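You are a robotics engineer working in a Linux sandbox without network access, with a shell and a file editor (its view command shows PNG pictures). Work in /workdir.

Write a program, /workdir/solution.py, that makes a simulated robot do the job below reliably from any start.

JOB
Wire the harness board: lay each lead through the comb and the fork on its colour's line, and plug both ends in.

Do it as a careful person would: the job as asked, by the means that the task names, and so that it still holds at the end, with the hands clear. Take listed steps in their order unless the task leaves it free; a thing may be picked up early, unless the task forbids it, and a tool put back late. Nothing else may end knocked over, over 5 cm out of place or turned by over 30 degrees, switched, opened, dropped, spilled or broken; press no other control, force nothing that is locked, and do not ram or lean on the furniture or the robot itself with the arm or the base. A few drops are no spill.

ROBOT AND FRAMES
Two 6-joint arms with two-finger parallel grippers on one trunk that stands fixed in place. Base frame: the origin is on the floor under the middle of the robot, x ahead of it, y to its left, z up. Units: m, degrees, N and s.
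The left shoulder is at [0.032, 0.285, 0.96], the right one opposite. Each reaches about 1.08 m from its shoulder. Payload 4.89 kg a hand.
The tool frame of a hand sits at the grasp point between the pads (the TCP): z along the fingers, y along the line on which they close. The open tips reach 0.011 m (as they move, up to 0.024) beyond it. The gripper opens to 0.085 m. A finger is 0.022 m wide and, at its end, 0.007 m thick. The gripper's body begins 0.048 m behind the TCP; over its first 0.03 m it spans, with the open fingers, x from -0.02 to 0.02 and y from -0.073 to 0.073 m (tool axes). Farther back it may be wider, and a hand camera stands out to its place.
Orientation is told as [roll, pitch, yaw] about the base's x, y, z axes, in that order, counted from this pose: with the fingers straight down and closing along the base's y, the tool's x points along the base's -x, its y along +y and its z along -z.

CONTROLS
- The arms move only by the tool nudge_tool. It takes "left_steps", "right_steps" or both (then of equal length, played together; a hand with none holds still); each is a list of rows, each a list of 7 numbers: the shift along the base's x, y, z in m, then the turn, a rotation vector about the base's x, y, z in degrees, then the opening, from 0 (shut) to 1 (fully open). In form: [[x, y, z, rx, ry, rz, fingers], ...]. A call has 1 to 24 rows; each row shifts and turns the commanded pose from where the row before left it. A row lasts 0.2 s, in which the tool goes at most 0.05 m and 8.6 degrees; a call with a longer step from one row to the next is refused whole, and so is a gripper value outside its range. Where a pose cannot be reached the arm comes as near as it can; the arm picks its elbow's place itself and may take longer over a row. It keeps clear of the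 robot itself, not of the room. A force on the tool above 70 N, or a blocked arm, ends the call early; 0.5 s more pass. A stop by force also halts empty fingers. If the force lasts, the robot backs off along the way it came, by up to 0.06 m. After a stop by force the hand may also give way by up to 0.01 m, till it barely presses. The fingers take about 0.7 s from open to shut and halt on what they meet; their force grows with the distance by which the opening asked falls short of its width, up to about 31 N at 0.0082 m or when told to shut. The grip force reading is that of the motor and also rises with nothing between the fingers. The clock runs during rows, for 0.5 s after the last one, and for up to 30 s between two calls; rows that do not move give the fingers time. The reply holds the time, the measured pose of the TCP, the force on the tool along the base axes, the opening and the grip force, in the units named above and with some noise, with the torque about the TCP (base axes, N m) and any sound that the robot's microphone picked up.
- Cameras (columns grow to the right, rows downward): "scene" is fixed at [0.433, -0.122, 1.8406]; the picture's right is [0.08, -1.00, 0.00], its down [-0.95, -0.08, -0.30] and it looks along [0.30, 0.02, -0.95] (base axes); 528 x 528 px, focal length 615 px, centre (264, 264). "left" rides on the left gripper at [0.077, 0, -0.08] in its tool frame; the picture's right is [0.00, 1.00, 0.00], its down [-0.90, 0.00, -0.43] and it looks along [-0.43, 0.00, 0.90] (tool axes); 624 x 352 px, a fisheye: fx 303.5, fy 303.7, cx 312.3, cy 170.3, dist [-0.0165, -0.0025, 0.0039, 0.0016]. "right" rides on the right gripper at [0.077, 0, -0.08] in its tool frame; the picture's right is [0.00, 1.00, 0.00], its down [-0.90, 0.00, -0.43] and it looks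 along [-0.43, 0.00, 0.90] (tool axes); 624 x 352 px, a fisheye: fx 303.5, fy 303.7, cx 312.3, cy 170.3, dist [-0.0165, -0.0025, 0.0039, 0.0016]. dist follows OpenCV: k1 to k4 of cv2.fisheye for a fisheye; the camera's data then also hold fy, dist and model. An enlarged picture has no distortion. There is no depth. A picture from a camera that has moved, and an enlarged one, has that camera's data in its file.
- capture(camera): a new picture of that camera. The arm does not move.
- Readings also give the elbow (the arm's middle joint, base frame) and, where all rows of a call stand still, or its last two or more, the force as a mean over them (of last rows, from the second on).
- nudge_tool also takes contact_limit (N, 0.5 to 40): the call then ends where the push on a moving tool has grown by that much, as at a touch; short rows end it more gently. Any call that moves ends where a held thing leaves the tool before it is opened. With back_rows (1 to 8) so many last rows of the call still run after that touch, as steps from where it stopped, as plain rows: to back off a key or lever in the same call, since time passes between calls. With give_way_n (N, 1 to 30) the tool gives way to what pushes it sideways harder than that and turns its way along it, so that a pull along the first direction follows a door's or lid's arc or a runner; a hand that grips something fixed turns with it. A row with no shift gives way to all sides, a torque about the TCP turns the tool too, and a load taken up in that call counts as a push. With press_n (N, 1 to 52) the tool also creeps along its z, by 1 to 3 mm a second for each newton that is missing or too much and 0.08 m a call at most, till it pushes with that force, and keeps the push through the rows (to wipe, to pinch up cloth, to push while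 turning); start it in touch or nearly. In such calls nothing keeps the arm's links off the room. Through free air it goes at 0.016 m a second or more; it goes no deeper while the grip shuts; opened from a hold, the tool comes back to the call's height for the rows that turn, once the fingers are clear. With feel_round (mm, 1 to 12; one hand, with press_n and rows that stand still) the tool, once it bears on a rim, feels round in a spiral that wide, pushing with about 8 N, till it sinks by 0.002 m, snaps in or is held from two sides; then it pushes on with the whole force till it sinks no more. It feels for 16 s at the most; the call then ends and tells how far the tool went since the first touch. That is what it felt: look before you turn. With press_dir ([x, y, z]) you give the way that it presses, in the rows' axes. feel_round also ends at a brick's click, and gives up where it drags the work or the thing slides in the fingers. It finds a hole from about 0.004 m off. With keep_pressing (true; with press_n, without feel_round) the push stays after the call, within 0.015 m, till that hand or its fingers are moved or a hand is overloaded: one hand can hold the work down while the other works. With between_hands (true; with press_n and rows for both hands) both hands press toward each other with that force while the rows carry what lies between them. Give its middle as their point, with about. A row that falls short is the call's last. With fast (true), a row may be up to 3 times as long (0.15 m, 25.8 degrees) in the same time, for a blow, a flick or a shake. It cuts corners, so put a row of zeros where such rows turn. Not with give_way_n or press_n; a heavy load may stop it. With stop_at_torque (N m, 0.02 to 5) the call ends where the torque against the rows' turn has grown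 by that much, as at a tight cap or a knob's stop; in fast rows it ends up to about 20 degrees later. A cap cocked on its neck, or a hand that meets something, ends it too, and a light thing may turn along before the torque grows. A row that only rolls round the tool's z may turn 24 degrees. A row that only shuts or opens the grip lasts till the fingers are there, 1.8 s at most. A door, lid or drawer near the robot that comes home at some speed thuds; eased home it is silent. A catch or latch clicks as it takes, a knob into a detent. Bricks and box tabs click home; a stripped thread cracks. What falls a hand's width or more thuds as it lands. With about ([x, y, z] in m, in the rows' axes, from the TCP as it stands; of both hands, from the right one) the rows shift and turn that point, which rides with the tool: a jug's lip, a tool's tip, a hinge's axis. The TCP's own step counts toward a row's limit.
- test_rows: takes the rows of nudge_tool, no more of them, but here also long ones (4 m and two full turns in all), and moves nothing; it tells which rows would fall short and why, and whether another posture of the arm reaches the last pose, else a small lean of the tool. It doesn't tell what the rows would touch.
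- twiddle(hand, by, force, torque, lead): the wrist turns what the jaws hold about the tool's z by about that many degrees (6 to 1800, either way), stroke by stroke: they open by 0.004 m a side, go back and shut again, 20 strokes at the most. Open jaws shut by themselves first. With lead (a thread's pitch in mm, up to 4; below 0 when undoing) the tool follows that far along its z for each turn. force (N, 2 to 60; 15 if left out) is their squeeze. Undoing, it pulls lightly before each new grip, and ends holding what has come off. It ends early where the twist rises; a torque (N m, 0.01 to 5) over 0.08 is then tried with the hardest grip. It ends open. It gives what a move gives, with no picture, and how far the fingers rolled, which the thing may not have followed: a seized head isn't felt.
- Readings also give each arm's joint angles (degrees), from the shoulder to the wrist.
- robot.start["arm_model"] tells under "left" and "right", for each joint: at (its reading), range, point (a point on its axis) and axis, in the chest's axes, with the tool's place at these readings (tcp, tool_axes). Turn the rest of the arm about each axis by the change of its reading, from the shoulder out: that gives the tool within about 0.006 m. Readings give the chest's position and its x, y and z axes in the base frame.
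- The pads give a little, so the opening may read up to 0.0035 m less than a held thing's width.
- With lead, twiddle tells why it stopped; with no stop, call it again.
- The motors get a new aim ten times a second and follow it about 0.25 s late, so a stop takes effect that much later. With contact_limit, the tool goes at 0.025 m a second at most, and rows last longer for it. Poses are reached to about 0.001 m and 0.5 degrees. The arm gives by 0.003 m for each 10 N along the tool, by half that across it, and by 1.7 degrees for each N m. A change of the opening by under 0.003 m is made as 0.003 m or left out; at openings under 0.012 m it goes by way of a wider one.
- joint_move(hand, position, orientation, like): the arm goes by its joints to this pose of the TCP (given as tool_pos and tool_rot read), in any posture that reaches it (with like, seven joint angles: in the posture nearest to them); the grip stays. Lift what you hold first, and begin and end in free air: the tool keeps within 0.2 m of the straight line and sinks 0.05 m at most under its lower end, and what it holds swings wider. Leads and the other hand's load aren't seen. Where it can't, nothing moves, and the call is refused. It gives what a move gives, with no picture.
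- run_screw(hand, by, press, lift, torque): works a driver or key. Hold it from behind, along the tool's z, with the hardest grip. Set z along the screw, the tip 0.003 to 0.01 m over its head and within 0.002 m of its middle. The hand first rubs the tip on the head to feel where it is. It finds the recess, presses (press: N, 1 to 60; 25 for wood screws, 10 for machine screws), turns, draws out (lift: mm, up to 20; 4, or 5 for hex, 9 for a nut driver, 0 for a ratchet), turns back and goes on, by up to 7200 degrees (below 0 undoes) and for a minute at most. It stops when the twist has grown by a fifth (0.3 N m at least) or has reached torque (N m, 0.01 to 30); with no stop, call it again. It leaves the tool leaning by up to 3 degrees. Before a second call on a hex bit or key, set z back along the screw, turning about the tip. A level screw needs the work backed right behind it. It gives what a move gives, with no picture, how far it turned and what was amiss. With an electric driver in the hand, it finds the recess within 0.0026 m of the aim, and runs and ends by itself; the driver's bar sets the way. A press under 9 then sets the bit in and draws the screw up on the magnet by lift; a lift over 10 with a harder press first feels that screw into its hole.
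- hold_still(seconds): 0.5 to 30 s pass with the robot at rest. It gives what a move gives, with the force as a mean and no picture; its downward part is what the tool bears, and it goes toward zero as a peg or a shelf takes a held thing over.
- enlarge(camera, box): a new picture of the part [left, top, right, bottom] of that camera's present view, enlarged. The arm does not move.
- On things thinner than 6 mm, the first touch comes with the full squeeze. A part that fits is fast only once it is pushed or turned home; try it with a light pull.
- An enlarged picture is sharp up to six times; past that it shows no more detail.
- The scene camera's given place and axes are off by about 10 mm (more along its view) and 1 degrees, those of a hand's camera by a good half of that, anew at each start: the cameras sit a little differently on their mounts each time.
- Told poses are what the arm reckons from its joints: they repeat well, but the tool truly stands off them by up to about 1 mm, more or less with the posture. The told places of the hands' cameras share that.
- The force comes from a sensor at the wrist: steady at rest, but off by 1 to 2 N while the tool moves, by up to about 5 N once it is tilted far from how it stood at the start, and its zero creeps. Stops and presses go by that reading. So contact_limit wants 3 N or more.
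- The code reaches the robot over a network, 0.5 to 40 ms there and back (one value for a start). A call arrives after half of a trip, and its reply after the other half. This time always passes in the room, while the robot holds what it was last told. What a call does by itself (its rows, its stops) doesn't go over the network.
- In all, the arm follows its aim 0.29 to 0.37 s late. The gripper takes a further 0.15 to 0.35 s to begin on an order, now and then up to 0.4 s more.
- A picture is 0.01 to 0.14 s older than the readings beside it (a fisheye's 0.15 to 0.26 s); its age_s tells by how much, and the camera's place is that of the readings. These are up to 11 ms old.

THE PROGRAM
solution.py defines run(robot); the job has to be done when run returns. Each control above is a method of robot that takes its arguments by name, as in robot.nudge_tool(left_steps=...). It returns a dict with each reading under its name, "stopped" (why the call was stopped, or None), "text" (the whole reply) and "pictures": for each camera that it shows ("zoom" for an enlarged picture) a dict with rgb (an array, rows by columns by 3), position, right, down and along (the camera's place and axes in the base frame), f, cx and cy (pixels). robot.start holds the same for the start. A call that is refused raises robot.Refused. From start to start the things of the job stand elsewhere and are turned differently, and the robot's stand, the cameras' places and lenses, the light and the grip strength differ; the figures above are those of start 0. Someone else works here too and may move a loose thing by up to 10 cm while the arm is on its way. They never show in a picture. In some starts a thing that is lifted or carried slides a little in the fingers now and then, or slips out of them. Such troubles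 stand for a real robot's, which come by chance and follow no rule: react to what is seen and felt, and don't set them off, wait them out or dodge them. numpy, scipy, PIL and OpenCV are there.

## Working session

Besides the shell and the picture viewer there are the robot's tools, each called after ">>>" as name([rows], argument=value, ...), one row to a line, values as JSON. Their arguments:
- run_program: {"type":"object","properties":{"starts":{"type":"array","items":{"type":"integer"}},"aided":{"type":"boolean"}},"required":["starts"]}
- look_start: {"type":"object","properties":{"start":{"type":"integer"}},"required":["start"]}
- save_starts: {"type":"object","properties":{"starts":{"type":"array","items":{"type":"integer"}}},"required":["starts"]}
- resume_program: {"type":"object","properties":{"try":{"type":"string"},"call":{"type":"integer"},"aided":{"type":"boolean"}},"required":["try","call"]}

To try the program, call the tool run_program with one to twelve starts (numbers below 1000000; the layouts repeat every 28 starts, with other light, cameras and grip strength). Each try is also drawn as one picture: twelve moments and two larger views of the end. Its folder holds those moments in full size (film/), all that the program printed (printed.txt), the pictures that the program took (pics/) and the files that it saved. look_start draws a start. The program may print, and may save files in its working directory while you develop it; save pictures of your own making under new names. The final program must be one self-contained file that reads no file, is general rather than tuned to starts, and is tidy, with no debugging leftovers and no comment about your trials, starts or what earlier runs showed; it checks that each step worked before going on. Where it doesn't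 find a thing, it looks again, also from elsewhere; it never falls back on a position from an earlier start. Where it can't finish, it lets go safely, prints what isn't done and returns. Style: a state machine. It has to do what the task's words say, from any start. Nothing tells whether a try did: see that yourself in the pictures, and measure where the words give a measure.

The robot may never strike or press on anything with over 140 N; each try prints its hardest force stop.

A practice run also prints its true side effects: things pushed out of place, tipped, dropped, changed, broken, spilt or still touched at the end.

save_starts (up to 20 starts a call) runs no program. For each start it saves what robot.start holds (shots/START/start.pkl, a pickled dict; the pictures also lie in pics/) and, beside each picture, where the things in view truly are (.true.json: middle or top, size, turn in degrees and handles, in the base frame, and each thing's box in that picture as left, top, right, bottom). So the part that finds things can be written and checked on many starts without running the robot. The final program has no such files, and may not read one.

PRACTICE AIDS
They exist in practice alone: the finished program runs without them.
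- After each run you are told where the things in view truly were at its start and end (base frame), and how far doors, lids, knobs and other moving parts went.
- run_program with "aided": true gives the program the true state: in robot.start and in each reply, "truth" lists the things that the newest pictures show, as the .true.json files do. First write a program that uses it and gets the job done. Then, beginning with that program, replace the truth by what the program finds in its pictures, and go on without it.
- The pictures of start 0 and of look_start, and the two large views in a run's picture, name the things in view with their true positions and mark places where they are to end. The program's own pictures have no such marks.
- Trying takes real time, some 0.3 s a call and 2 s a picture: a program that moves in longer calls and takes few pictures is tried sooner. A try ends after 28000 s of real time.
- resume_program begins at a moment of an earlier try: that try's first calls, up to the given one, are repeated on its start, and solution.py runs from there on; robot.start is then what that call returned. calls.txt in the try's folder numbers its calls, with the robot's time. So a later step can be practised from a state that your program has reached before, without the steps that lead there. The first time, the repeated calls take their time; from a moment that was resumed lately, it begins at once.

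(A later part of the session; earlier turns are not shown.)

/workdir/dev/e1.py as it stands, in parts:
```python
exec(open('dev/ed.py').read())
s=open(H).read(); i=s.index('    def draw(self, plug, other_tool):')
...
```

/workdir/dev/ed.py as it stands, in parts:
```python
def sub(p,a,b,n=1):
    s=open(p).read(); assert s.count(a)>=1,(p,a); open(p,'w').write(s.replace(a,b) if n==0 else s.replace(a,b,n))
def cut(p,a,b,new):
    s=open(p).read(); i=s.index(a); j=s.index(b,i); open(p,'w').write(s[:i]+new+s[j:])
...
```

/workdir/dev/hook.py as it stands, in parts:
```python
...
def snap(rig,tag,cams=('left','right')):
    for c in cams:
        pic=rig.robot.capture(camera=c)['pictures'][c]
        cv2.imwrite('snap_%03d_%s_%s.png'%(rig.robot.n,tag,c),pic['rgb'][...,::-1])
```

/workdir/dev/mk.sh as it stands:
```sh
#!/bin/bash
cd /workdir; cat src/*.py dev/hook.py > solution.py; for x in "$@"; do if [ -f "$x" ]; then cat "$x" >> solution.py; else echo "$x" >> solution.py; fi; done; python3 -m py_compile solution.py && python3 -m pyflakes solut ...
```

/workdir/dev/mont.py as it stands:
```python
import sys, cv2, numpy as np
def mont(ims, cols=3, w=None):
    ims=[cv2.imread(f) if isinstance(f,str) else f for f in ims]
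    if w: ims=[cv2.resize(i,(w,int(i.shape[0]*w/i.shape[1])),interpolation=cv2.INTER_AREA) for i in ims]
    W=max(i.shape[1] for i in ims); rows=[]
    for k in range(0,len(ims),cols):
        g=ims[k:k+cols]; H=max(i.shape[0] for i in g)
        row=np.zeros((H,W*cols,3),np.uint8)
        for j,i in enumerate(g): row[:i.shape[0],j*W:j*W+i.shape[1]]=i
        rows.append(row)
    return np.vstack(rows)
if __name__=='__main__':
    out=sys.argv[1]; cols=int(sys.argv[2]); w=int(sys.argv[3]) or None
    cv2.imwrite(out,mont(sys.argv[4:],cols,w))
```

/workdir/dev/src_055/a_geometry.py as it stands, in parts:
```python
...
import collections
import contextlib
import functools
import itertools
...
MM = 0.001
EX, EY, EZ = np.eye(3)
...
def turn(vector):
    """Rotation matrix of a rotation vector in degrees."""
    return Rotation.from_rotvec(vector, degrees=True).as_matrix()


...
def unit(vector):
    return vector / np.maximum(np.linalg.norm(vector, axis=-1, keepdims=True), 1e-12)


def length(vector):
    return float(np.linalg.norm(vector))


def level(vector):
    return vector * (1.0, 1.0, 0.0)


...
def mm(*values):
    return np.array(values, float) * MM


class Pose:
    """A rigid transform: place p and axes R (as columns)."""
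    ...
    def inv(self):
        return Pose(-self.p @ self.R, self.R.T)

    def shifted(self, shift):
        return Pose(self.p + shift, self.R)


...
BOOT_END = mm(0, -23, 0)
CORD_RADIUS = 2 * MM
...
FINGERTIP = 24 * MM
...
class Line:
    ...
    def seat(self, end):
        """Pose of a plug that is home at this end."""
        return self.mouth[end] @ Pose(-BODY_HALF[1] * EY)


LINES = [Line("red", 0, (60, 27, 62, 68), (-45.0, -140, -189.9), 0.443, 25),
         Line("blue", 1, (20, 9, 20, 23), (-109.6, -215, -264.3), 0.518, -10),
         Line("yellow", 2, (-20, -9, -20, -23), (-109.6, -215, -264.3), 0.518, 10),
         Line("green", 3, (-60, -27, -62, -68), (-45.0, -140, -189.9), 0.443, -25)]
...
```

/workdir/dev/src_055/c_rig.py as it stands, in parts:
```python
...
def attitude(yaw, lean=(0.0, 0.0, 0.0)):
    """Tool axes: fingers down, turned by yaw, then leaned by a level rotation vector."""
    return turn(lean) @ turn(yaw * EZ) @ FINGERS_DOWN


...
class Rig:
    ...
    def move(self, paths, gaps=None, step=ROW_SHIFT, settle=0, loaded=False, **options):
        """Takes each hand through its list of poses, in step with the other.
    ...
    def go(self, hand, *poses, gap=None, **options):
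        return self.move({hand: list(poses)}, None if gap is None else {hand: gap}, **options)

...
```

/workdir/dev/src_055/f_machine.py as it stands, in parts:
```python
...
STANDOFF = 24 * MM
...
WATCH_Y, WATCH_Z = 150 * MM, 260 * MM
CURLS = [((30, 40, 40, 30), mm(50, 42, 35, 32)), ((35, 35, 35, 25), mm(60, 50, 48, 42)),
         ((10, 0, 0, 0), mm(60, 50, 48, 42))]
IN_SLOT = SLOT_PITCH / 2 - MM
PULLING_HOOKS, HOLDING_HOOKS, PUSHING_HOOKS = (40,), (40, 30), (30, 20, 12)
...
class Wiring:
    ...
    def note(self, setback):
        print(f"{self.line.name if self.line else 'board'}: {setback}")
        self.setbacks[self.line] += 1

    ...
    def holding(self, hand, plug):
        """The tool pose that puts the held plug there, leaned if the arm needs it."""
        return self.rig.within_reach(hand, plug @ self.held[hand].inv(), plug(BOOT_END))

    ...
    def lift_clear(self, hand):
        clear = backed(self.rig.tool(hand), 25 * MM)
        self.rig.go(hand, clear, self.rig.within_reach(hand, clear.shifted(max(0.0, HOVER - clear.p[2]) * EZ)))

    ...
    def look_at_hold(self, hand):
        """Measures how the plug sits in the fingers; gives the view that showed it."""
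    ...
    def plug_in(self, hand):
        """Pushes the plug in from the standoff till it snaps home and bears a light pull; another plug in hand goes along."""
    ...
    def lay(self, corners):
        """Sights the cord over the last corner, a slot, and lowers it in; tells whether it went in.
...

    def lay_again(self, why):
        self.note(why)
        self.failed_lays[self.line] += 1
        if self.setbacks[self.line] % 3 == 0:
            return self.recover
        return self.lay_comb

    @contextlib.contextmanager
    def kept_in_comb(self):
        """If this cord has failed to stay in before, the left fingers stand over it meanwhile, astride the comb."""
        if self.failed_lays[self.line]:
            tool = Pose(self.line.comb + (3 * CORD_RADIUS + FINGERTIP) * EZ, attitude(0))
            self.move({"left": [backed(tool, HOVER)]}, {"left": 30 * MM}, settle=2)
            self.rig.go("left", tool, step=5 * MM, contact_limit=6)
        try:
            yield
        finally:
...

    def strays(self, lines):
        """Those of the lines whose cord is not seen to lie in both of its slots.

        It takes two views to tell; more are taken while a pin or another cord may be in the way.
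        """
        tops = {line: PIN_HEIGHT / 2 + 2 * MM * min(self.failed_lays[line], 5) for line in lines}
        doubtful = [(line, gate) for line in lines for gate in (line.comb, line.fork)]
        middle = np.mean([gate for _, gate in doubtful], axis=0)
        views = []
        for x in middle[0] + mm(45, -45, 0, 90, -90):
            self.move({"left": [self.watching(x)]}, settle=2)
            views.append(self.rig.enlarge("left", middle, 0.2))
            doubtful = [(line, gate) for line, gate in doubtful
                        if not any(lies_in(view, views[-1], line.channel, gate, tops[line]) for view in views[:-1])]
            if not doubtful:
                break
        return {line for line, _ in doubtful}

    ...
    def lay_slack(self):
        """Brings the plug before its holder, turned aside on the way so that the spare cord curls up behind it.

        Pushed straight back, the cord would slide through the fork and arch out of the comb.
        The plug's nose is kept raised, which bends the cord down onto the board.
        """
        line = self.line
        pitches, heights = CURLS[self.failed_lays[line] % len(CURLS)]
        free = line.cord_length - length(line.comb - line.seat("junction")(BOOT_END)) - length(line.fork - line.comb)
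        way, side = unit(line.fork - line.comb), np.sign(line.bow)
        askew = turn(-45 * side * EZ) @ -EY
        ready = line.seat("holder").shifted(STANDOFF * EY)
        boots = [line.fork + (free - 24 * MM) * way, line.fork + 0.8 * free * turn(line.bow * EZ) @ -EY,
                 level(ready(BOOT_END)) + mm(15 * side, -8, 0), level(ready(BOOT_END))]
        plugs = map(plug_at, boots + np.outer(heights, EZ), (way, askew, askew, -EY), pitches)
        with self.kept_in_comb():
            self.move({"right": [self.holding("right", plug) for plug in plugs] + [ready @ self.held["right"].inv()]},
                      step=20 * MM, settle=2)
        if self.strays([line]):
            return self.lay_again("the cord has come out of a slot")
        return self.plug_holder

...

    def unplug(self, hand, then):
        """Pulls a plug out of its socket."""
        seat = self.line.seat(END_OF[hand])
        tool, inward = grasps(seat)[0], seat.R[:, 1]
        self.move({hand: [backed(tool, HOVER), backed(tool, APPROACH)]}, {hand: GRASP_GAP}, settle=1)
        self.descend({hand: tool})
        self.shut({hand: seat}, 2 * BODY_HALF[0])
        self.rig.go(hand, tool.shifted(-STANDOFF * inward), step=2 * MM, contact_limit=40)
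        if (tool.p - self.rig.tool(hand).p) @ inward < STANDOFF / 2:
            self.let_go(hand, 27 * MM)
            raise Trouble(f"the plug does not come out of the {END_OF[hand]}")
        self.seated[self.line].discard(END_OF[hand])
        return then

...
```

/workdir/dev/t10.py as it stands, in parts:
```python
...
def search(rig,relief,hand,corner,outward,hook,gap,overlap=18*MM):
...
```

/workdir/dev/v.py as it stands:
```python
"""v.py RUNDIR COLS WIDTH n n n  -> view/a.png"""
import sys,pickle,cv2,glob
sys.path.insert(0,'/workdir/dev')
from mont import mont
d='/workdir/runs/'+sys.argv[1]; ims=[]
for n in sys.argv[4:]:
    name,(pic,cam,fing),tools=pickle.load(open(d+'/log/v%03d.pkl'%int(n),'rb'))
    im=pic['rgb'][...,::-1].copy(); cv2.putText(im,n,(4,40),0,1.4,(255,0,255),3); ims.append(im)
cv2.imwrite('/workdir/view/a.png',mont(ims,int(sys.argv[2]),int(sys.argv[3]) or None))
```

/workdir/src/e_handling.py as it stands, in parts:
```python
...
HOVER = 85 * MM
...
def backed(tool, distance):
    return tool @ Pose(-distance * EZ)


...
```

```bash
cd /workdir; cat > dev/x23.py <<'E'

def pin(w,gap=0.0,lean=20,before=22):
    spot = w.line.fork + before*MM*unit(w.line.comb - w.line.fork)
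    R = attitude(0, -lean*EX)
    tool = Pose(spot + 2*MM*EZ - FINGERTIP*R[:,2], R)
    w.move({"left": [backed(tool, HOVER)]}, {"left": gap}, settle=2)
    w.rig.go("left", tool, step=5*MM, contact_limit=4)
def comb(w):
    tool = Pose(w.line.comb + (3 * CORD_RADIUS + FINGERTIP) * EZ, attitude(0))
    w.move({"left": [backed(tool, HOVER)]}, {"left": 30 * MM}, settle=2)
    w.rig.go("left", tool, step=5 * MM, contact_limit=6)
def curl(self,pitches,heights,flip=1):
    line=self.line
    free = line.cord_length - length(line.comb - line.seat("junction")(BOOT_END)) - length(line.fork - line.comb)
    way, side = unit(line.fork - line.comb), np.sign(line.bow)*flip
    askew = turn(-45 * side * EZ) @ -EY
    ready = line.seat("holder").shifted(STANDOFF * EY)
    boots = [line.fork + (free - 24 * MM) * way, line.fork + 0.8 * free * turn(line.bow*flip * EZ) @ -EY,
             level(ready(BOOT_END)) + mm(15 * side, -8, 0), level(ready(BOOT_END))]
    plugs = map(plug_at, boots + np.outer(heights, EZ), (way, askew, askew, -EY), pitches)
    self.move({"right": [self.holding("right", plug) for plug in plugs] + [ready @ self.held["right"].inv()]},step=20 * MM, settle=2)
def trial(w,name,hold,c):
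    note('#### trial',name)
    w.failed_lays[w.line]=0
    w.look_at_hold("right"); tool=w.rig.tool("right")
    if tool.p[2] < 0.1: w.move({"right": [tool.shifted(25 * MM * EZ + 5 * MM * EY)]}, contact_limit=10)
    j=w.line.seat("junction")(BOOT_END)
    ok=w.lay([j,w.line.comb]) and w.lay([j,w.line.comb,w.line.fork])
    if not ok: note('#### result',name,'not laid'); return
    if hold: hold(w)
    curl(w,*c); snap(w.rig,name,('scene',))
    w.plug_in("right")
    if hold: w.rig.go("left", backed(w.rig.tool("left"), HOVER), gap=40*MM, step=10 * MM)
    w.failed_lays[w.line]=1
    note('#### result',name,'STRAY' if w.strays([w.line]) else 'ok', 'n%d'%w.rig.robot.n)
    w.unplug("right",None)
def MAIN(w):
    for name,hold,c in TRIALS:
        try: trial(w,name,hold,c)
        except Trouble as t:
            note('#### result',name,'trouble',t)
            w.rig.go("left", backed(w.rig.tool("left"), HOVER), gap=40*MM, step=10 * MM)
            if 'right' not in w.held: break
TRIALS=[('pinflat',pin,CURLS[2]),('none',None,CURLS[0]),('pinflat2',pin,((0,0,0,0),mm(45,35,30,28))),('comb',comb,CURLS[1]),('pinflat3',pin,CURLS[2])]
_run=run
def run(robot):
    global RESUME
    RESUME=('055_start229',434) if robot.start['clock']<700 else ('055_start31',444)
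    _run(robot)
E
bash dev/mk.sh "ABORT=40" "TMAX=3000" dev/x23.py
```

```text
(no output)
```

>>> resume_program(try="055_start229", call=434)

```text
start 229: the program ran to its end; ended at 913 s after 165 calls; force stops 0; side effects: hb blue lead b is still touched; picture: runs/056_start229/film.png
truly, at the start (base frame, m): sensor lead middle [0.943, -0.073, 0.743]; lead plug middle [0.942, 0.171, 0.747], turned 0.0 degrees; lead plug middle [0.944, -0.318, 0.747], turned -180.0 degrees; sensor lead middle [1.002, -0.056, 0.745]; lead plug middle [0.98, 0.225, 0.747], turned 5.0 degrees; lead plug middle [1.028, -0.335, 0.748], turned 178.0 degrees; sensor lead middle [0.898, 0.051, 0.743]; lead plug middle [0.878, 0.333, 0.747], turned 4.0 degrees; lead plug middle [0.918, -0.23, 0.747], turned -176.0 degrees; sensor lead middle [0.652, 0.053, 0.743]; lead plug middle [0.653, 0.298, 0.747], turned 0.0 degrees; lead plug middle [0.651, -0.191, 0.747], turned 180.0 degrees
truly, at the end (base frame, m): sensor lead middle [0.832, -0.031, 0.758]; lead plug middle [0.838, 0.192, 0.771], turned -1.0 degrees; lead plug middle [0.846, -0.227, 0.771], turned 179.0 degrees; sensor lead middle [0.788, -0.073, 0.764]; lead plug middle [0.798, 0.191, 0.772], turned -1.0 degrees; lead plug middle [0.801, -0.278, 0.771], turned 180.0 degrees; sensor lead middle [0.772, -0.074, 0.758]; lead plug middle [0.758, 0.192, 0.771], turned -1.0 degrees; lead plug middle [0.756, -0.302, 0.772], turned 178.0 degrees; sensor lead middle [0.721, -0.031, 0.758]; lead plug middle [0.718, 0.192, 0.771], turned 0.0 degrees; lead plug middle [0.71, -0.227, 0.771], turned 180.0 degrees; wiring chart middle [1.128, -0.039, 0.873], turned -107.0 degrees
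```

```bash
cd /workdir; ls runs | tail -2; grep -h '####\|!!\|Error' runs/056*/out.txt
```

```text
055_start87
056_start229
#### trial pinflat
#### result pinflat ok n464
#### trial none
#### result none STRAY n500
#### trial pinflat2
#### result pinflat2 ok n532
#### trial comb
#### result comb ok n563
#### trial pinflat3
#### result pinflat3 ok n595
```

```bash
cd /workdir; ls runs/056_start229/log | tr '\n' ' '; python3 dev/v.py 056_start229 3 520 462 464 530 532 563 595; grep -A14 '#### trial pinflat$' runs/056_start229/out.txt | head -0; sed -n '/#### trial pinflat3/,$p' runs/056_start229/out.txt | cut -c1-170 | tail -42
```

```text
s464.pkl s500.pkl s532.pkl s563.pkl s595.pkl v435.pkl v437.pkl v439.pkl v441.pkl v443.pkl v445.pkl v447.pkl v452.pkl v462.pkl v464.pkl v469.pkl v472.pkl v474.pkl v476.pkl v478.pkl v480.pkl v484.pkl v492.pkl v494.pkl v496.pkl v498.pkl v500.pkl v505.pkl v508.pkl v510.pkl v512.pkl v514.pkl v516.pkl v521.pkl v530.pkl v532.pkl v537.pkl v540.pkl v542.pkl v544.pkl v546.pkl v552.pkl v561.pkl v563.pkl v568.pkl v571.pkl v573.pkl v575.pkl v577.pkl v579.pkl v584.pkl v593.pkl v595.pkl        mv n569 r [  23.2 -217.9   63.1] err [ 0.2 -0.  -0.4] F [ 0.2 -0.9 -0.8] gap 18.0
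       mv n570 l [ 14.6 147.8 148.7] err [-0.2  0.2 -0.3] F [-1.8  0.1  0.1] gap 40.1 r [ -14.2 -227.8  303.4] err [-0.4  0.2 -0.2] F [ 0.7  0.8 -2.1] gap 18.0
     cord_offset n571 ch1 y75 -0.9
       mv n572 l [ 14.6 147.7 149.7] err [-0.2  0.1  0.7] F [-2.1  0.   0.2] gap 40.1 r [ -12.9 -268.2  205.1] err [ 0.4 -0.  -0.1] F [ 0.7  0.2 -1. ] gap 18.0
     cord_offset n573 ch1 y75 -0.7
       mv n574 l [ 12.7   2.5 148.8] err [-0.4 -0.6 -0.2] F [-1.8  0.2 -0. ] gap 40.1 r [  30.5 -274.9  179.8] err [0.3 0.2 0.2] F [ 0.6  1.  -0.8] gap 18.0
     cord_offset n575 ch1 y-110 4.9
       mv n576 l [ 13.9   3.  148.7] err [ 0.8 -0.1 -0.3] F [-1.5  0.2 -0. ] gap 40.1 r [  20.7 -275.3  179.8] err [-0.2  0.2  0. ] F [ 1.4  0.4 -1.3] gap 18.0
     cord_offset n577 ch1 y-110 -0.8
       mv n578 l [ 13.2   3.6 148.8] err [ 0.1  0.5 -0.2] F [-1.1  0.1  0.1] gap 40.1 r [  25.4 -285.6  127. ] err [ 0.3 -0.1  0.1] F [ 0.7  0.1 -0.7] gap 18.0
     cord_offset n579 ch1 y-110 1.0
       mv n580 l [ 18.  -50.8 105.2] err [-0.7 -0.4  0.8] F [-0.7  0.1 -0.9] gap 0.0
     n581 stopped in row 18 (left hand): the force on the tool changed by as much as was asked; the  | None
       mv n581 l [ 18.6 -78.2  27.8] err [-0.1  1.2  3.2] F [-1.2  1.7  0.2] gap 0.0
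       mv n582 r [  22.9 -224.4   39.1] err [-0.5 -0.5 -0.5] F [ 0.6 -0.4 -0.4] gap 18.0
     best_plug_fit n584 [  0.4   4.3 -19.    2.7   0.   -0.1] share 0.91
       mv n585 r [  23.1 -235.    39.2] err [0.2 0.5 0.5] F [ 0.7  0.3 -0.8] gap 18.0
     n586 stopped in row 14 (right hand): the force on the tool changed by as much as was asked; the | snap
       mv n586 r [  22.8 -251.    38.7] err [-0.1 11.5  0. ] F [ 2.4 -1.3 -1.4] gap 18.0
       mv n587 r [  22.8 -250.2   38.3] err [-0.1 -2.2 -0.4] F [ 1.7 -7.1 -2.5] gap 18.0
       mv n588 r [  22.8 -250.2   38.3] err [-0.1 -0.4 -0.4] F [ 1.5 -3.7 -2.9] gap 18.0
       mv n589 r [  22.7 -250.2   38.4] err [-0.1  0.   0.1] F [ 0.7 -0.4 -0.7] gap 26.9
       mv n590 r [  22.7 -250.2   85.2] err [-0.1  0.7  0.2] F [ 0.2 -0.2 -2.1] gap 26.9
       mv n591 l [ 17.5 -48.8 107.7] err [ 0.3  0.3 -0.2] F [-0.5 -0.6 -0.7] gap 40.1
       mv n592 l [ 59.3 147.6 149.9] err [-0.2 -0.3  0.9] F [-2.2 -0.2  0.2] gap 40.1
       mv n594 l [-30.7 148.  148.2] err [-0.2  0.1 -0.8] F [-1.3 -0.2  0.5] gap 40.1
     cord_offset n593 ch1 y75 -3.6
     cord_offset n595 ch1 y75 -3.6
     cord_offset n593 ch1 y75 -3.6
     cord_offset n595 ch1 y75 -3.6
     cord_offset n593 ch1 y-110 6.3
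     cord_offset n595 ch1 y-110 12.4
     cord_offset n593 ch1 y-110 4.2
     cord_offset n595 ch1 y-110 4.1
#### result pinflat3 ok n595
== n595 t905 unplug blue
       mv n596 r [  23.5 -247.4   54.3] err [ 0.5 -0.1  0.5] F [-0.  -0.1 -0. ] gap 24.0
       mv n597 r [  23.2 -247.2   37.6] err [ 0.2  0.1 -0.2] F [0.6 0.3 0. ] gap 24.0
       mv n598 r [  22.9 -247.    37.5] err [-0.3  0.2 -0.1] F [-0.7  1.  -0. ] gap 18.0
     n599  | pop
       mv n599 r [  23.  -223.5   37.7] err [-0.  -0.2 -0.1] F [-0.3 -1.2 -0.6] gap 18.0
end n599 t913 cpu 8
```

View /workdir/view/a.png

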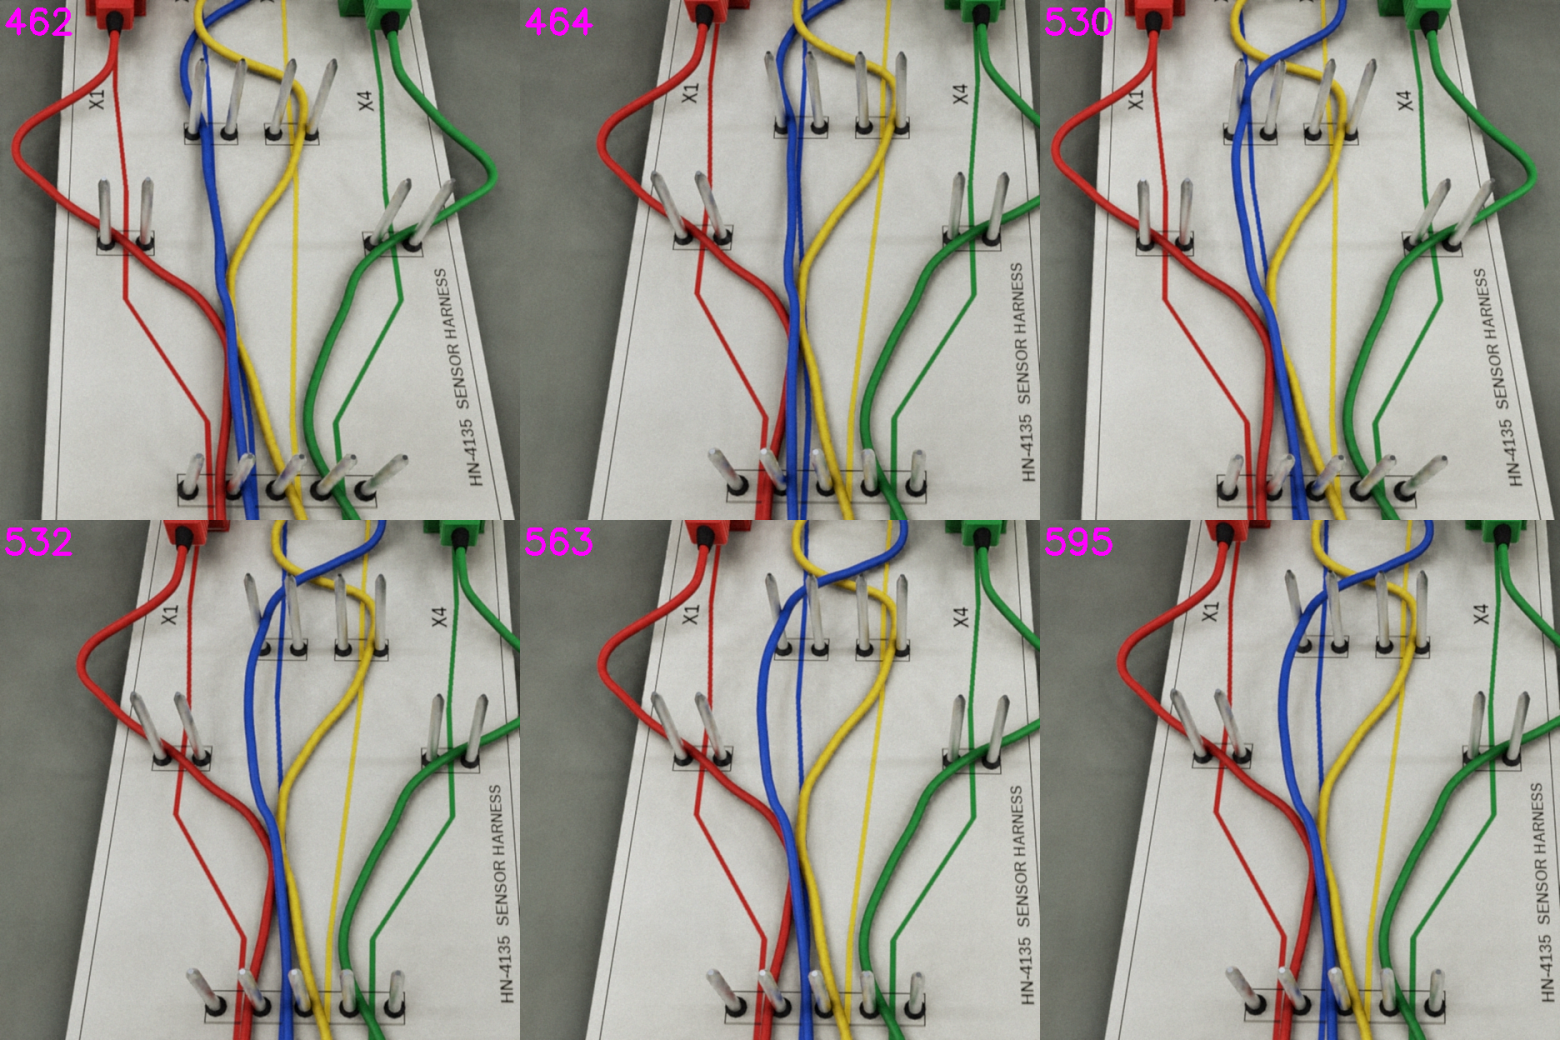

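```bash
cd /workdir; cat > /tmp/e.py <<'E'
exec(open('dev/ed.py').read())
sub(G,'import contextlib\n','')
cut(M,'CURLS = [','IN_SLOT =','''HIGH_CURL, FLAT_CURL, CURL_HEIGHTS = (30, 40, 40, 30), (10, 0, 0, 0), mm(50, 42, 35, 32)
''')
cut(M,'''    @contextlib.contextmanager
    def kept_in_comb''','''    def strays''','''    def keep_down(self):
        """Sets the left fingers on a cord that has failed to stay in: by turns shut before the fork and astride the comb.

        Gives the plug's pitches and heights that keep the right hand clear of them.
        """
        line = self.line
        if self.failed_lays[line] % 2:
            place, R, gap, pitches = line.fork + 24 * MM * unit(line.comb - line.fork), attitude(0, -20 * EX), 0.0, FLAT_CURL
        else:
            place, R, gap, pitches = line.comb + 2 * CORD_RADIUS * EZ, attitude(0), 30 * MM, HIGH_CURL
        tool = backed(Pose(place + CORD_RADIUS * EZ, R), FINGERTIP)
        self.move({"left": [backed(tool, HOVER)]}, {"left": gap}, settle=2)
        self.rig.go("left", tool, step=5 * MM, contact_limit=4)
        return pitches, CURL_HEIGHTS + 9 * MM

''')
sub(M,'''        pitches, heights = CURLS[self.failed_lays[line] % len(CURLS)]
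''','''        pitches, heights = self.keep_down() if self.failed_lays[line] else (HIGH_CURL, CURL_HEIGHTS)
''')
cut(M,'''        with self.kept_in_comb():
            self.move({"right": [self.holding''','''    def unplug''','''        self.move({"right": [self.holding("right", plug) for plug in plugs] + [ready @ self.held["right"].inv()]},
                  step=20 * MM, settle=2)
        if not self.failed_lays[line] and self.strays([line]):
            return self.lay_again("the cord has come out of a slot")
        return self.plug_holder

    def plug_holder(self):
        self.plug_in("right")
        if self.failed_lays[self.line]:
            self.lift_clear("left")
            if self.strays([self.line]):
                return functools.partial(self.unplug, "right", self.lay_again("the cord has come out of a slot"))
        self.wired.add(self.line)
        return self.survey

''')
E
python3 /tmp/e.py; grep -n "def lay_again" -A8 src/f_machine.py; grep -n "def strays" -A20 src/f_machine.py; grep -n "contextlib\|CURLS" src/*.py
```

```text
384:    def lay_again(self, why):
385-        self.note(why)
386-        self.failed_lays[self.line] += 1
387-        if self.setbacks[self.line] % 3 == 0:
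388-            return self.recover
389-        return self.lay_comb
390-
391-    def keep_down(self):
392-        """Sets the left fingers on a cord that has failed to stay in: by turns shut before the fork and astride the comb.
406:    def strays(self, lines):
407-        """Those of the lines whose cord is not seen to lie in both of its slots.
408-
409-        It takes two views to tell; more are taken while a pin or another cord may be in the way.
410-        """
411-        tops = {line: PIN_HEIGHT / 2 + 2 * MM * min(self.failed_lays[line], 5) for line in lines}
412-        doubtful = [(line, gate) for line in lines for gate in (line.comb, line.fork)]
413-        middle = np.mean([gate for _, gate in doubtful], axis=0)
414-        views = []
415-        for x in middle[0] + mm(45, -45, 0, 90, -90):
416-            self.move({"left": [self.watching(x)]}, settle=2)
417-            views.append(self.rig.enlarge("left", middle, 0.2))
418-            doubtful = [(line, gate) for line, gate in doubtful
419-                        if not any(lies_in(view, views[-1], line.channel, gate, tops[line]) for view in views[:-1])]
420-            if not doubtful:
421-                break
422-        return {line for line, _ in doubtful}
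423-
424-    # States
425-
426-    def find_board(self):
```

```bash
cd /workdir; sed -i 's/        if self.setbacks\[self.line\] % 3 == 0:/        if self.failed_lays[self.line] % 3 == 0:/' src/f_machine.py; cat > dev/x24.py <<'E'

import re as _re
def MAIN(w):
    m=_re.search(r'start(\d+)',_os.getcwd()); k=int(m.group(1)) if m else int(w.rig.robot.start['left_tool_pos'][0]*1e4)
    f=1 if k%2 else 2 if k==122 else 0
    note('forced',f,_os.getcwd())
    for l in LINES: w.failed_lays[l]=f
    w.run()
E
bash dev/mk.sh "ABORT=8" "TMAX=620" dev/x24.py
```

```text
(no output)
```

>>> run_program(starts=[112,113,114,116,118,119,120,121,122,123,124,125])

```text
start 112: the program ran to its end; ended at 381 s after 287 calls; force stops 0; side effects: none; picture: runs/057_start112/film.png
truly, at the start (base frame, m): sensor lead middle [0.958, -0.18, 0.744]; lead plug middle [0.927, 0.054, 0.748], turned 20.0 degrees; lead plug middle [0.937, -0.42, 0.747], turned 179.0 degrees; sensor lead middle [1.015, 0.033, 0.743]; lead plug middle [1.041, 0.313, 0.747], turned -5.0 degrees; lead plug middle [0.988, -0.248, 0.747], turned 175.0 degrees; sensor lead middle [0.947, -0.013, 0.743]; lead plug middle [0.99, 0.263, 0.747], turned -8.0 degrees; lead plug middle [0.899, -0.289, 0.747], turned 174.0 degrees; sensor lead middle [0.637, -0.141, 0.743]; lead plug middle [0.644, 0.103, 0.747], turned -2.0 degrees; lead plug middle [0.63, -0.385, 0.747], turned 178.0 degrees
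truly, at the end (base frame, m): sensor lead middle [0.83, -0.03, 0.758]; lead plug middle [0.838, 0.192, 0.771], turned -1.0 degrees; lead plug middle [0.846, -0.227, 0.771], turned 180.0 degrees; sensor lead middle [0.776, -0.056, 0.761]; lead plug middle [0.798, 0.192, 0.771], turned 1.0 degrees; lead plug middle [0.801, -0.302, 0.771], turned 180.0 degrees; sensor lead middle [0.765, -0.073, 0.758]; lead plug middle [0.758, 0.192, 0.771], turned 0.0 degrees; lead plug middle [0.755, -0.302, 0.771], turned 180.0 degrees; sensor lead middle [0.721, -0.031, 0.758]; lead plug middle [0.718, 0.191, 0.771], turned 1.0 degrees; lead plug middle [0.71, -0.227, 0.771], turned -180.0 degrees
All four leads are wired.

start 113: the program ran to its end; ended at 360 s after 259 calls; force stops 0; side effects: none; picture: runs/057_start113/film.png
truly, at the start (base frame, m): sensor lead middle [0.941, -0.028, 0.744]; lead plug middle [0.95, 0.216, 0.747], turned 0.0 degrees; lead plug middle [0.944, -0.271, 0.747], turned -171.0 degrees; sensor lead middle [0.947, 0.042, 0.743]; lead plug middle [0.905, 0.321, 0.747], turned 8.0 degrees; lead plug middle [0.984, -0.237, 0.747], turned -175.0 degrees; sensor lead middle [0.917, -0.155, 0.743]; lead plug middle [0.918, 0.127, 0.747], turned 0.0 degrees; lead plug middle [0.915, -0.437, 0.747], turned 180.0 degrees; sensor lead middle [0.643, -0.072, 0.743]; lead plug middle [0.638, 0.172, 0.747], turned 1.0 degrees; lead plug middle [0.648, -0.317, 0.747], turned -179.0 degrees
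truly, at the end (base frame, m): sensor lead middle [0.829, -0.029, 0.759]; lead plug middle [0.838, 0.192, 0.771], turned -1.0 degrees; lead plug middle [0.846, -0.227, 0.771], turned 179.0 degrees; sensor lead middle [0.785, -0.075, 0.759]; lead plug middle [0.798, 0.192, 0.771], turned 0.0 degrees; lead plug middle [0.801, -0.302, 0.771], turned -180.0 degrees; sensor lead middle [0.768, -0.075, 0.758]; lead plug middle [0.758, 0.192, 0.771], turned 1.0 degrees; lead plug middle [0.755, -0.302, 0.771], turned 179.0 degrees; sensor lead middle [0.716, -0.033, 0.758]; lead plug middle [0.718, 0.192, 0.771], turned 1.0 degrees; lead plug middle [0.71, -0.227, 0.771], turned -180.0 degrees
All four leads are wired.

start 114: the program ran to its end; ended at 417 s after 315 calls; force stops 0; side effects: none; picture: runs/057_start114/film.png
truly, at the start (base frame, m): sensor lead middle [0.943, -0.05, 0.743]; lead plug middle [0.943, 0.194, 0.747], turned 0.0 degrees; lead plug middle [0.943, -0.295, 0.747], turned 180.0 degrees; sensor lead middle [1.0, 0.061, 0.743]; lead plug middle [1.02, 0.342, 0.747], turned -4.0 degrees; lead plug middle [0.98, -0.22, 0.747], turned 176.0 degrees; sensor lead middle [0.919, 0.011, 0.744]; lead plug middle [0.976, 0.284, 0.747], turned -3.0 degrees; lead plug middle [0.886, -0.263, 0.747], turned -179.0 degrees; sensor lead middle [0.671, -0.118, 0.743]; lead plug middle [0.669, 0.127, 0.747], turned 0.0 degrees; lead plug middle [0.672, -0.362, 0.747], turned -180.0 degrees
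truly, at the end (base frame, m): sensor lead middle [0.833, -0.032, 0.758]; lead plug middle [0.838, 0.192, 0.772], turned 0.0 degrees; lead plug middle [0.846, -0.227, 0.772], turned 179.0 degrees; sensor lead middle [0.785, -0.073, 0.759]; lead plug middle [0.798, 0.192, 0.772], turned 0.0 degrees; lead plug middle [0.801, -0.302, 0.772], turned 180.0 degrees; sensor lead middle [0.772, -0.074, 0.758]; lead plug middle [0.758, 0.192, 0.772], turned 0.0 degrees; lead plug middle [0.755, -0.302, 0.772], turned 180.0 degrees; sensor lead middle [0.721, -0.031, 0.758]; lead plug middle [0.718, 0.192, 0.772], turned 0.0 degrees; lead plug middle [0.71, -0.227, 0.772], turned -180.0 degrees
All four leads are wired.

start 116: the program ran to its end; ended at 368 s after 279 calls; force stops 0; side effects: none; picture: runs/057_start116/film.png
truly, at the start (base frame, m): sensor lead middle [0.987, 0.038, 0.743]; lead plug middle [1.02, 0.28, 0.747], turned -8.0 degrees; lead plug middle [0.954, -0.204, 0.747], turned 172.0 degrees; sensor lead middle [0.953, -0.089, 0.743]; lead plug middle [0.988, 0.191, 0.747], turned -7.0 degrees; lead plug middle [0.917, -0.369, 0.747], turned 173.0 degrees; sensor lead middle [0.906, 0.095, 0.743]; lead plug middle [0.917, 0.377, 0.747], turned -2.0 degrees; lead plug middle [0.893, -0.187, 0.747], turned 178.0 degrees; sensor lead middle [0.642, 0.04, 0.743]; lead plug middle [0.653, 0.284, 0.747], turned -3.0 degrees; lead plug middle [0.631, -0.205, 0.747], turned 177.0 degrees
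truly, at the end (base frame, m): sensor lead middle [0.834, 0.018, 0.758]; lead plug middle [0.838, 0.241, 0.771], turned -1.0 degrees; lead plug middle [0.846, -0.177, 0.771], turned 179.0 degrees; sensor lead middle [0.777, -0.007, 0.76]; lead plug middle [0.798, 0.241, 0.771], turned 1.0 degrees; lead plug middle [0.801, -0.252, 0.771], turned 180.0 degrees; sensor lead middle [0.771, -0.023, 0.757]; lead plug middle [0.758, 0.242, 0.771], turned 0.0 degrees; lead plug middle [0.755, -0.252, 0.771], turned 179.0 degrees; sensor lead middle [0.721, 0.019, 0.758]; lead plug middle [0.718, 0.241, 0.771], turned 1.0 degrees; lead plug middle [0.71, -0.177, 0.771], turned -180.0 degrees
All four leads are wired.

start 118: the program ran to its end; ended at 459 s after 355 calls; force stops 0; side effects: none; picture: runs/057_start118/film.png
truly, at the start (base frame, m): sensor lead middle [0.993, 0.0, 0.743]; lead plug middle [0.993, 0.244, 0.747], turned 0.0 degrees; lead plug middle [0.993, -0.245, 0.747], turned 180.0 degrees; sensor lead middle [1.023, -0.051, 0.743]; lead plug middle [1.047, 0.229, 0.747], turned -6.0 degrees; lead plug middle [0.994, -0.331, 0.747], turned 167.0 degrees; sensor lead middle [0.948, -0.022, 0.743]; lead plug middle [0.941, 0.26, 0.747], turned 1.0 degrees; lead plug middle [0.954, -0.304, 0.747], turned -179.0 degrees; sensor lead middle [0.712, -0.021, 0.743]; lead plug middle [0.717, 0.224, 0.747], turned -1.0 degrees; lead plug middle [0.707, -0.265, 0.747], turned 179.0 degrees
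truly, at the end (base frame, m): sensor lead middle [0.879, 0.02, 0.758]; lead plug middle [0.888, 0.242, 0.771], turned -1.0 degrees; lead plug middle [0.896, -0.177, 0.771], turned 180.0 degrees; sensor lead middle [0.842, -0.021, 0.758]; lead plug middle [0.848, 0.241, 0.771], turned 0.0 degrees; lead plug middle [0.851, -0.252, 0.771], turned -180.0 degrees; sensor lead middle [0.814, -0.02, 0.757]; lead plug middle [0.808, 0.241, 0.771], turned 0.0 degrees; lead plug middle [0.805, -0.252, 0.771], turned 179.0 degrees; sensor lead middle [0.77, 0.019, 0.758]; lead plug middle [0.768, 0.241, 0.771], turned 1.0 degrees; lead plug middle [0.76, -0.177, 0.771], turned -180.0 degrees
All four leads are wired.

start 119: the program ran to its end; ended at 483 s after 345 calls; force stops 0; side effects: none; picture: runs/057_start119/film.png
truly, at the start (base frame, m): sensor lead middle [0.991, -0.05, 0.743]; lead plug middle [0.993, 0.194, 0.747], turned 0.0 degrees; lead plug middle [0.98, -0.295, 0.747], turned 174.0 degrees; sensor lead middle [1.006, -0.166, 0.743]; lead plug middle [1.018, 0.116, 0.747], turned -3.0 degrees; lead plug middle [0.993, -0.448, 0.747], turned 177.0 degrees; sensor lead middle [0.957, -0.032, 0.743]; lead plug middle [0.955, 0.25, 0.747], turned 0.0 degrees; lead plug middle [0.958, -0.314, 0.747], turned -180.0 degrees; sensor lead middle [0.697, -0.069, 0.743]; lead plug middle [0.708, 0.175, 0.747], turned -3.0 degrees; lead plug middle [0.686, -0.313, 0.747], turned 177.0 degrees
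truly, at the end (base frame, m): sensor lead middle [0.882, -0.03, 0.76]; lead plug middle [0.888, 0.192, 0.772], turned 0.0 degrees; lead plug middle [0.896, -0.227, 0.772], turned 179.0 degrees; sensor lead middle [0.854, -0.075, 0.758]; lead plug middle [0.848, 0.192, 0.772], turned 0.0 degrees; lead plug middle [0.851, -0.302, 0.772], turned 180.0 degrees; sensor lead middle [0.817, -0.075, 0.758]; lead plug middle [0.808, 0.192, 0.772], turned 0.0 degrees; lead plug middle [0.805, -0.302, 0.772], turned 180.0 degrees; sensor lead middle [0.766, -0.033, 0.759]; lead plug middle [0.768, 0.192, 0.772], turned 0.0 degrees; lead plug middle [0.76, -0.227, 0.772], turned -180.0 degrees
All four leads are wired.

start 120: the program ran to its end; ended at 377 s after 289 calls; force stops 0; side effects: none; picture: runs/057_start120/film.png
truly, at the start (base frame, m): sensor lead middle [0.943, -0.05, 0.743]; lead plug middle [0.943, 0.194, 0.747], turned 0.0 degrees; lead plug middle [0.943, -0.295, 0.747], turned 180.0 degrees; sensor lead middle [1.009, -0.017, 0.743]; lead plug middle [0.998, 0.264, 0.747], turned 2.0 degrees; lead plug middle [1.019, -0.299, 0.747], turned -178.0 degrees; sensor lead middle [0.887, -0.025, 0.743]; lead plug middle [0.886, 0.257, 0.747], turned 0.0 degrees; lead plug middle [0.887, -0.307, 0.747], turned -180.0 degrees; sensor lead middle [0.658, -0.067, 0.743]; lead plug middle [0.67, 0.177, 0.747], turned -3.0 degrees; lead plug middle [0.645, -0.311, 0.747], turned 177.0 degrees
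truly, at the end (base frame, m): sensor lead middle [0.833, -0.031, 0.758]; lead plug middle [0.838, 0.191, 0.771], turned -1.0 degrees; lead plug middle [0.846, -0.227, 0.771], turned 179.0 degrees; sensor lead middle [0.776, -0.056, 0.761]; lead plug middle [0.798, 0.192, 0.772], turned 0.0 degrees; lead plug middle [0.801, -0.302, 0.771], turned 180.0 degrees; sensor lead middle [0.772, -0.074, 0.757]; lead plug middle [0.758, 0.192, 0.771], turned 0.0 degrees; lead plug middle [0.755, -0.302, 0.771], turned 180.0 degrees; sensor lead middle [0.721, -0.031, 0.758]; lead plug middle [0.718, 0.192, 0.771], turned 1.0 degrees; lead plug middle [0.71, -0.227, 0.771], turned -180.0 degrees
All four leads are wired.

start 121: the program ran to its end; ended at 450 s after 321 calls; force stops 0; side effects: none; picture: runs/057_start121/film.png
truly, at the start (base frame, m): sensor lead middle [0.993, -0.05, 0.743]; lead plug middle [0.993, 0.194, 0.747], turned 0.0 degrees; lead plug middle [0.993, -0.295, 0.747], turned 180.0 degrees; sensor lead middle [1.064, -0.123, 0.743]; lead plug middle [1.083, 0.158, 0.747], turned -4.0 degrees; lead plug middle [1.043, -0.405, 0.747], turned 176.0 degrees; sensor lead middle [0.957, -0.102, 0.743]; lead plug middle [0.939, 0.18, 0.747], turned 3.0 degrees; lead plug middle [0.974, -0.383, 0.747], turned -177.0 degrees; sensor lead middle [0.678, -0.066, 0.743]; lead plug middle [0.675, 0.179, 0.747], turned 0.0 degrees; lead plug middle [0.68, -0.31, 0.747], turned -180.0 degrees
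truly, at the end (base frame, m): sensor lead middle [0.879, -0.029, 0.758]; lead plug middle [0.888, 0.191, 0.771], turned -1.0 degrees; lead plug middle [0.896, -0.227, 0.771], turned 180.0 degrees; sensor lead middle [0.852, -0.076, 0.759]; lead plug middle [0.848, 0.192, 0.771], turned 0.0 degrees; lead plug middle [0.851, -0.302, 0.771], turned 180.0 degrees; sensor lead middle [0.818, -0.075, 0.758]; lead plug middle [0.808, 0.191, 0.771], turned 0.0 degrees; lead plug middle [0.805, -0.302, 0.771], turned 179.0 degrees; sensor lead middle [0.767, -0.033, 0.758]; lead plug middle [0.768, 0.192, 0.772], turned 0.0 degrees; lead plug middle [0.76, -0.227, 0.771], turned -180.0 degrees
All four leads are wired.

start 122: the program ran to its end; ended at 465 s after 326 calls; force stops 0; side effects: none; picture: runs/057_start122/film.png
truly, at the start (base frame, m): sensor lead middle [1.033, -0.034, 0.744]; lead plug middle [0.983, 0.204, 0.747], turned 1.0 degrees; lead plug middle [1.079, -0.272, 0.747], turned 179.0 degrees; sensor lead middle [1.037, -0.085, 0.743]; lead plug middle [1.023, 0.196, 0.747], turned 4.0 degrees; lead plug middle [1.047, -0.366, 0.747], turned -178.0 degrees; sensor lead middle [0.953, 0.113, 0.743]; lead plug middle [0.938, 0.394, 0.747], turned 3.0 degrees; lead plug middle [0.967, -0.169, 0.747], turned -177.0 degrees; sensor lead middle [0.701, -0.049, 0.743]; lead plug middle [0.705, 0.196, 0.747], turned -1.0 degrees; lead plug middle [0.696, -0.293, 0.747], turned 179.0 degrees
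truly, at the end (base frame, m): sensor lead middle [0.879, 0.021, 0.758]; lead plug middle [0.888, 0.242, 0.772], turned 0.0 degrees; lead plug middle [0.896, -0.177, 0.772], turned 180.0 degrees; sensor lead middle [0.839, -0.026, 0.758]; lead plug middle [0.848, 0.242, 0.771], turned 0.0 degrees; lead plug middle [0.851, -0.252, 0.772], turned -180.0 degrees; sensor lead middle [0.812, -0.022, 0.76]; lead plug middle [0.808, 0.242, 0.772], turned 0.0 degrees; lead plug middle [0.805, -0.252, 0.771], turned 180.0 degrees; sensor lead middle [0.77, 0.019, 0.758]; lead plug middle [0.768, 0.242, 0.771], turned 0.0 degrees; lead plug middle [0.76, -0.177, 0.771], turned -180.0 degrees
All four leads are wired.

start 123: the program ran to its end; ended at 392 s after 289 calls; force stops 0; side effects: none; picture: runs/057_start123/film.png
truly, at the start (base frame, m): sensor lead middle [0.944, 0.037, 0.743]; lead plug middle [0.941, 0.281, 0.747], turned 1.0 degrees; lead plug middle [0.948, -0.208, 0.747], turned -179.0 degrees; sensor lead middle [0.986, 0.079, 0.743]; lead plug middle [0.972, 0.36, 0.747], turned 3.0 degrees; lead plug middle [0.999, -0.203, 0.747], turned -177.0 degrees; sensor lead middle [0.886, -0.003, 0.743]; lead plug middle [0.884, 0.279, 0.747], turned 0.0 degrees; lead plug middle [0.888, -0.285, 0.747], turned -180.0 degrees; sensor lead middle [0.648, 0.021, 0.743]; lead plug middle [0.647, 0.265, 0.747], turned 0.0 degrees; lead plug middle [0.647, -0.224, 0.747], turned 180.0 degrees
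truly, at the end (base frame, m): sensor lead middle [0.829, 0.021, 0.759]; lead plug middle [0.838, 0.242, 0.772], turned 0.0 degrees; lead plug middle [0.846, -0.177, 0.772], turned 179.0 degrees; sensor lead middle [0.792, -0.028, 0.761]; lead plug middle [0.798, 0.242, 0.772], turned 0.0 degrees; lead plug middle [0.801, -0.252, 0.772], turned -180.0 degrees; sensor lead middle [0.767, -0.024, 0.758]; lead plug middle [0.758, 0.242, 0.772], turned 0.0 degrees; lead plug middle [0.755, -0.252, 0.772], turned 180.0 degrees; sensor lead middle [0.716, 0.017, 0.759]; lead plug middle [0.718, 0.242, 0.772], turned 0.0 degrees; lead plug middle [0.71, -0.177, 0.772], turned -180.0 degrees
All four leads are wired.

start 124: the program ran to its end; ended at 370 s after 290 calls; force stops 0; side effects: none; picture: runs/057_start124/film.png
truly, at the start (base frame, m): sensor lead middle [0.943, -0.05, 0.743]; lead plug middle [0.943, 0.194, 0.747], turned 0.0 degrees; lead plug middle [0.943, -0.295, 0.747], turned 180.0 degrees; sensor lead middle [0.979, -0.05, 0.743]; lead plug middle [0.979, 0.232, 0.747], turned 0.0 degrees; lead plug middle [0.979, -0.332, 0.747], turned 180.0 degrees; sensor lead middle [0.896, -0.085, 0.743]; lead plug middle [0.909, 0.196, 0.747], turned -3.0 degrees; lead plug middle [0.882, -0.367, 0.747], turned 177.0 degrees; sensor lead middle [0.65, 0.064, 0.743]; lead plug middle [0.635, 0.308, 0.747], turned 3.0 degrees; lead plug middle [0.665, -0.18, 0.747], turned -177.0 degrees
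truly, at the end (base frame, m): sensor lead middle [0.833, -0.031, 0.759]; lead plug middle [0.838, 0.192, 0.772], turned -1.0 degrees; lead plug middle [0.846, -0.227, 0.772], turned 180.0 degrees; sensor lead middle [0.785, -0.073, 0.759]; lead plug middle [0.798, 0.192, 0.772], turned 0.0 degrees; lead plug middle [0.801, -0.302, 0.771], turned -180.0 degrees; sensor lead middle [0.772, -0.074, 0.758]; lead plug middle [0.758, 0.192, 0.772], turned 0.0 degrees; lead plug middle [0.755, -0.302, 0.772], turned 180.0 degrees; sensor lead middle [0.721, -0.031, 0.758]; lead plug middle [0.718, 0.192, 0.771], turned 1.0 degrees; lead plug middle [0.71, -0.227, 0.772], turned -180.0 degrees
All four leads are wired.

start 125: the program ran to its end; ended at 439 s after 311 calls; force stops 0; side effects: none; picture: runs/057_start125/film.png
truly, at the start (base frame, m): sensor lead middle [0.943, 0.001, 0.743]; lead plug middle [0.943, 0.245, 0.747], turned 0.0 degrees; lead plug middle [0.943, -0.244, 0.747], turned 180.0 degrees; sensor lead middle [0.904, 0.129, 0.744]; lead plug middle [0.86, 0.403, 0.747], turned 16.0 degrees; lead plug middle [1.003, -0.118, 0.747], turned -136.0 degrees; sensor lead middle [0.888, -0.02, 0.743]; lead plug middle [0.883, 0.262, 0.749], turned -1.0 degrees; lead plug middle [0.899, -0.302, 0.747], turned -178.0 degrees; sensor lead middle [0.67, 0.02, 0.743]; lead plug middle [0.666, 0.264, 0.747], turned 1.0 degrees; lead plug middle [0.674, -0.225, 0.747], turned -179.0 degrees
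truly, at the end (base frame, m): sensor lead middle [0.837, 0.017, 0.759]; lead plug middle [0.838, 0.242, 0.772], turned 0.0 degrees; lead plug middle [0.846, -0.177, 0.772], turned 180.0 degrees; sensor lead middle [0.794, -0.027, 0.759]; lead plug middle [0.798, 0.242, 0.772], turned 0.0 degrees; lead plug middle [0.8, -0.252, 0.772], turned -178.0 degrees; sensor lead middle [0.768, -0.025, 0.758]; lead plug middle [0.758, 0.242, 0.772], turned 0.0 degrees; lead plug middle [0.755, -0.252, 0.772], turned 180.0 degrees; sensor lead middle [0.717, 0.018, 0.758]; lead plug middle [0.718, 0.242, 0.772], turned 0.0 degrees; lead plug middle [0.71, -0.177, 0.771], turned 180.0 degrees
yellow: the fingers have missed a plug
All four leads are wired.
```

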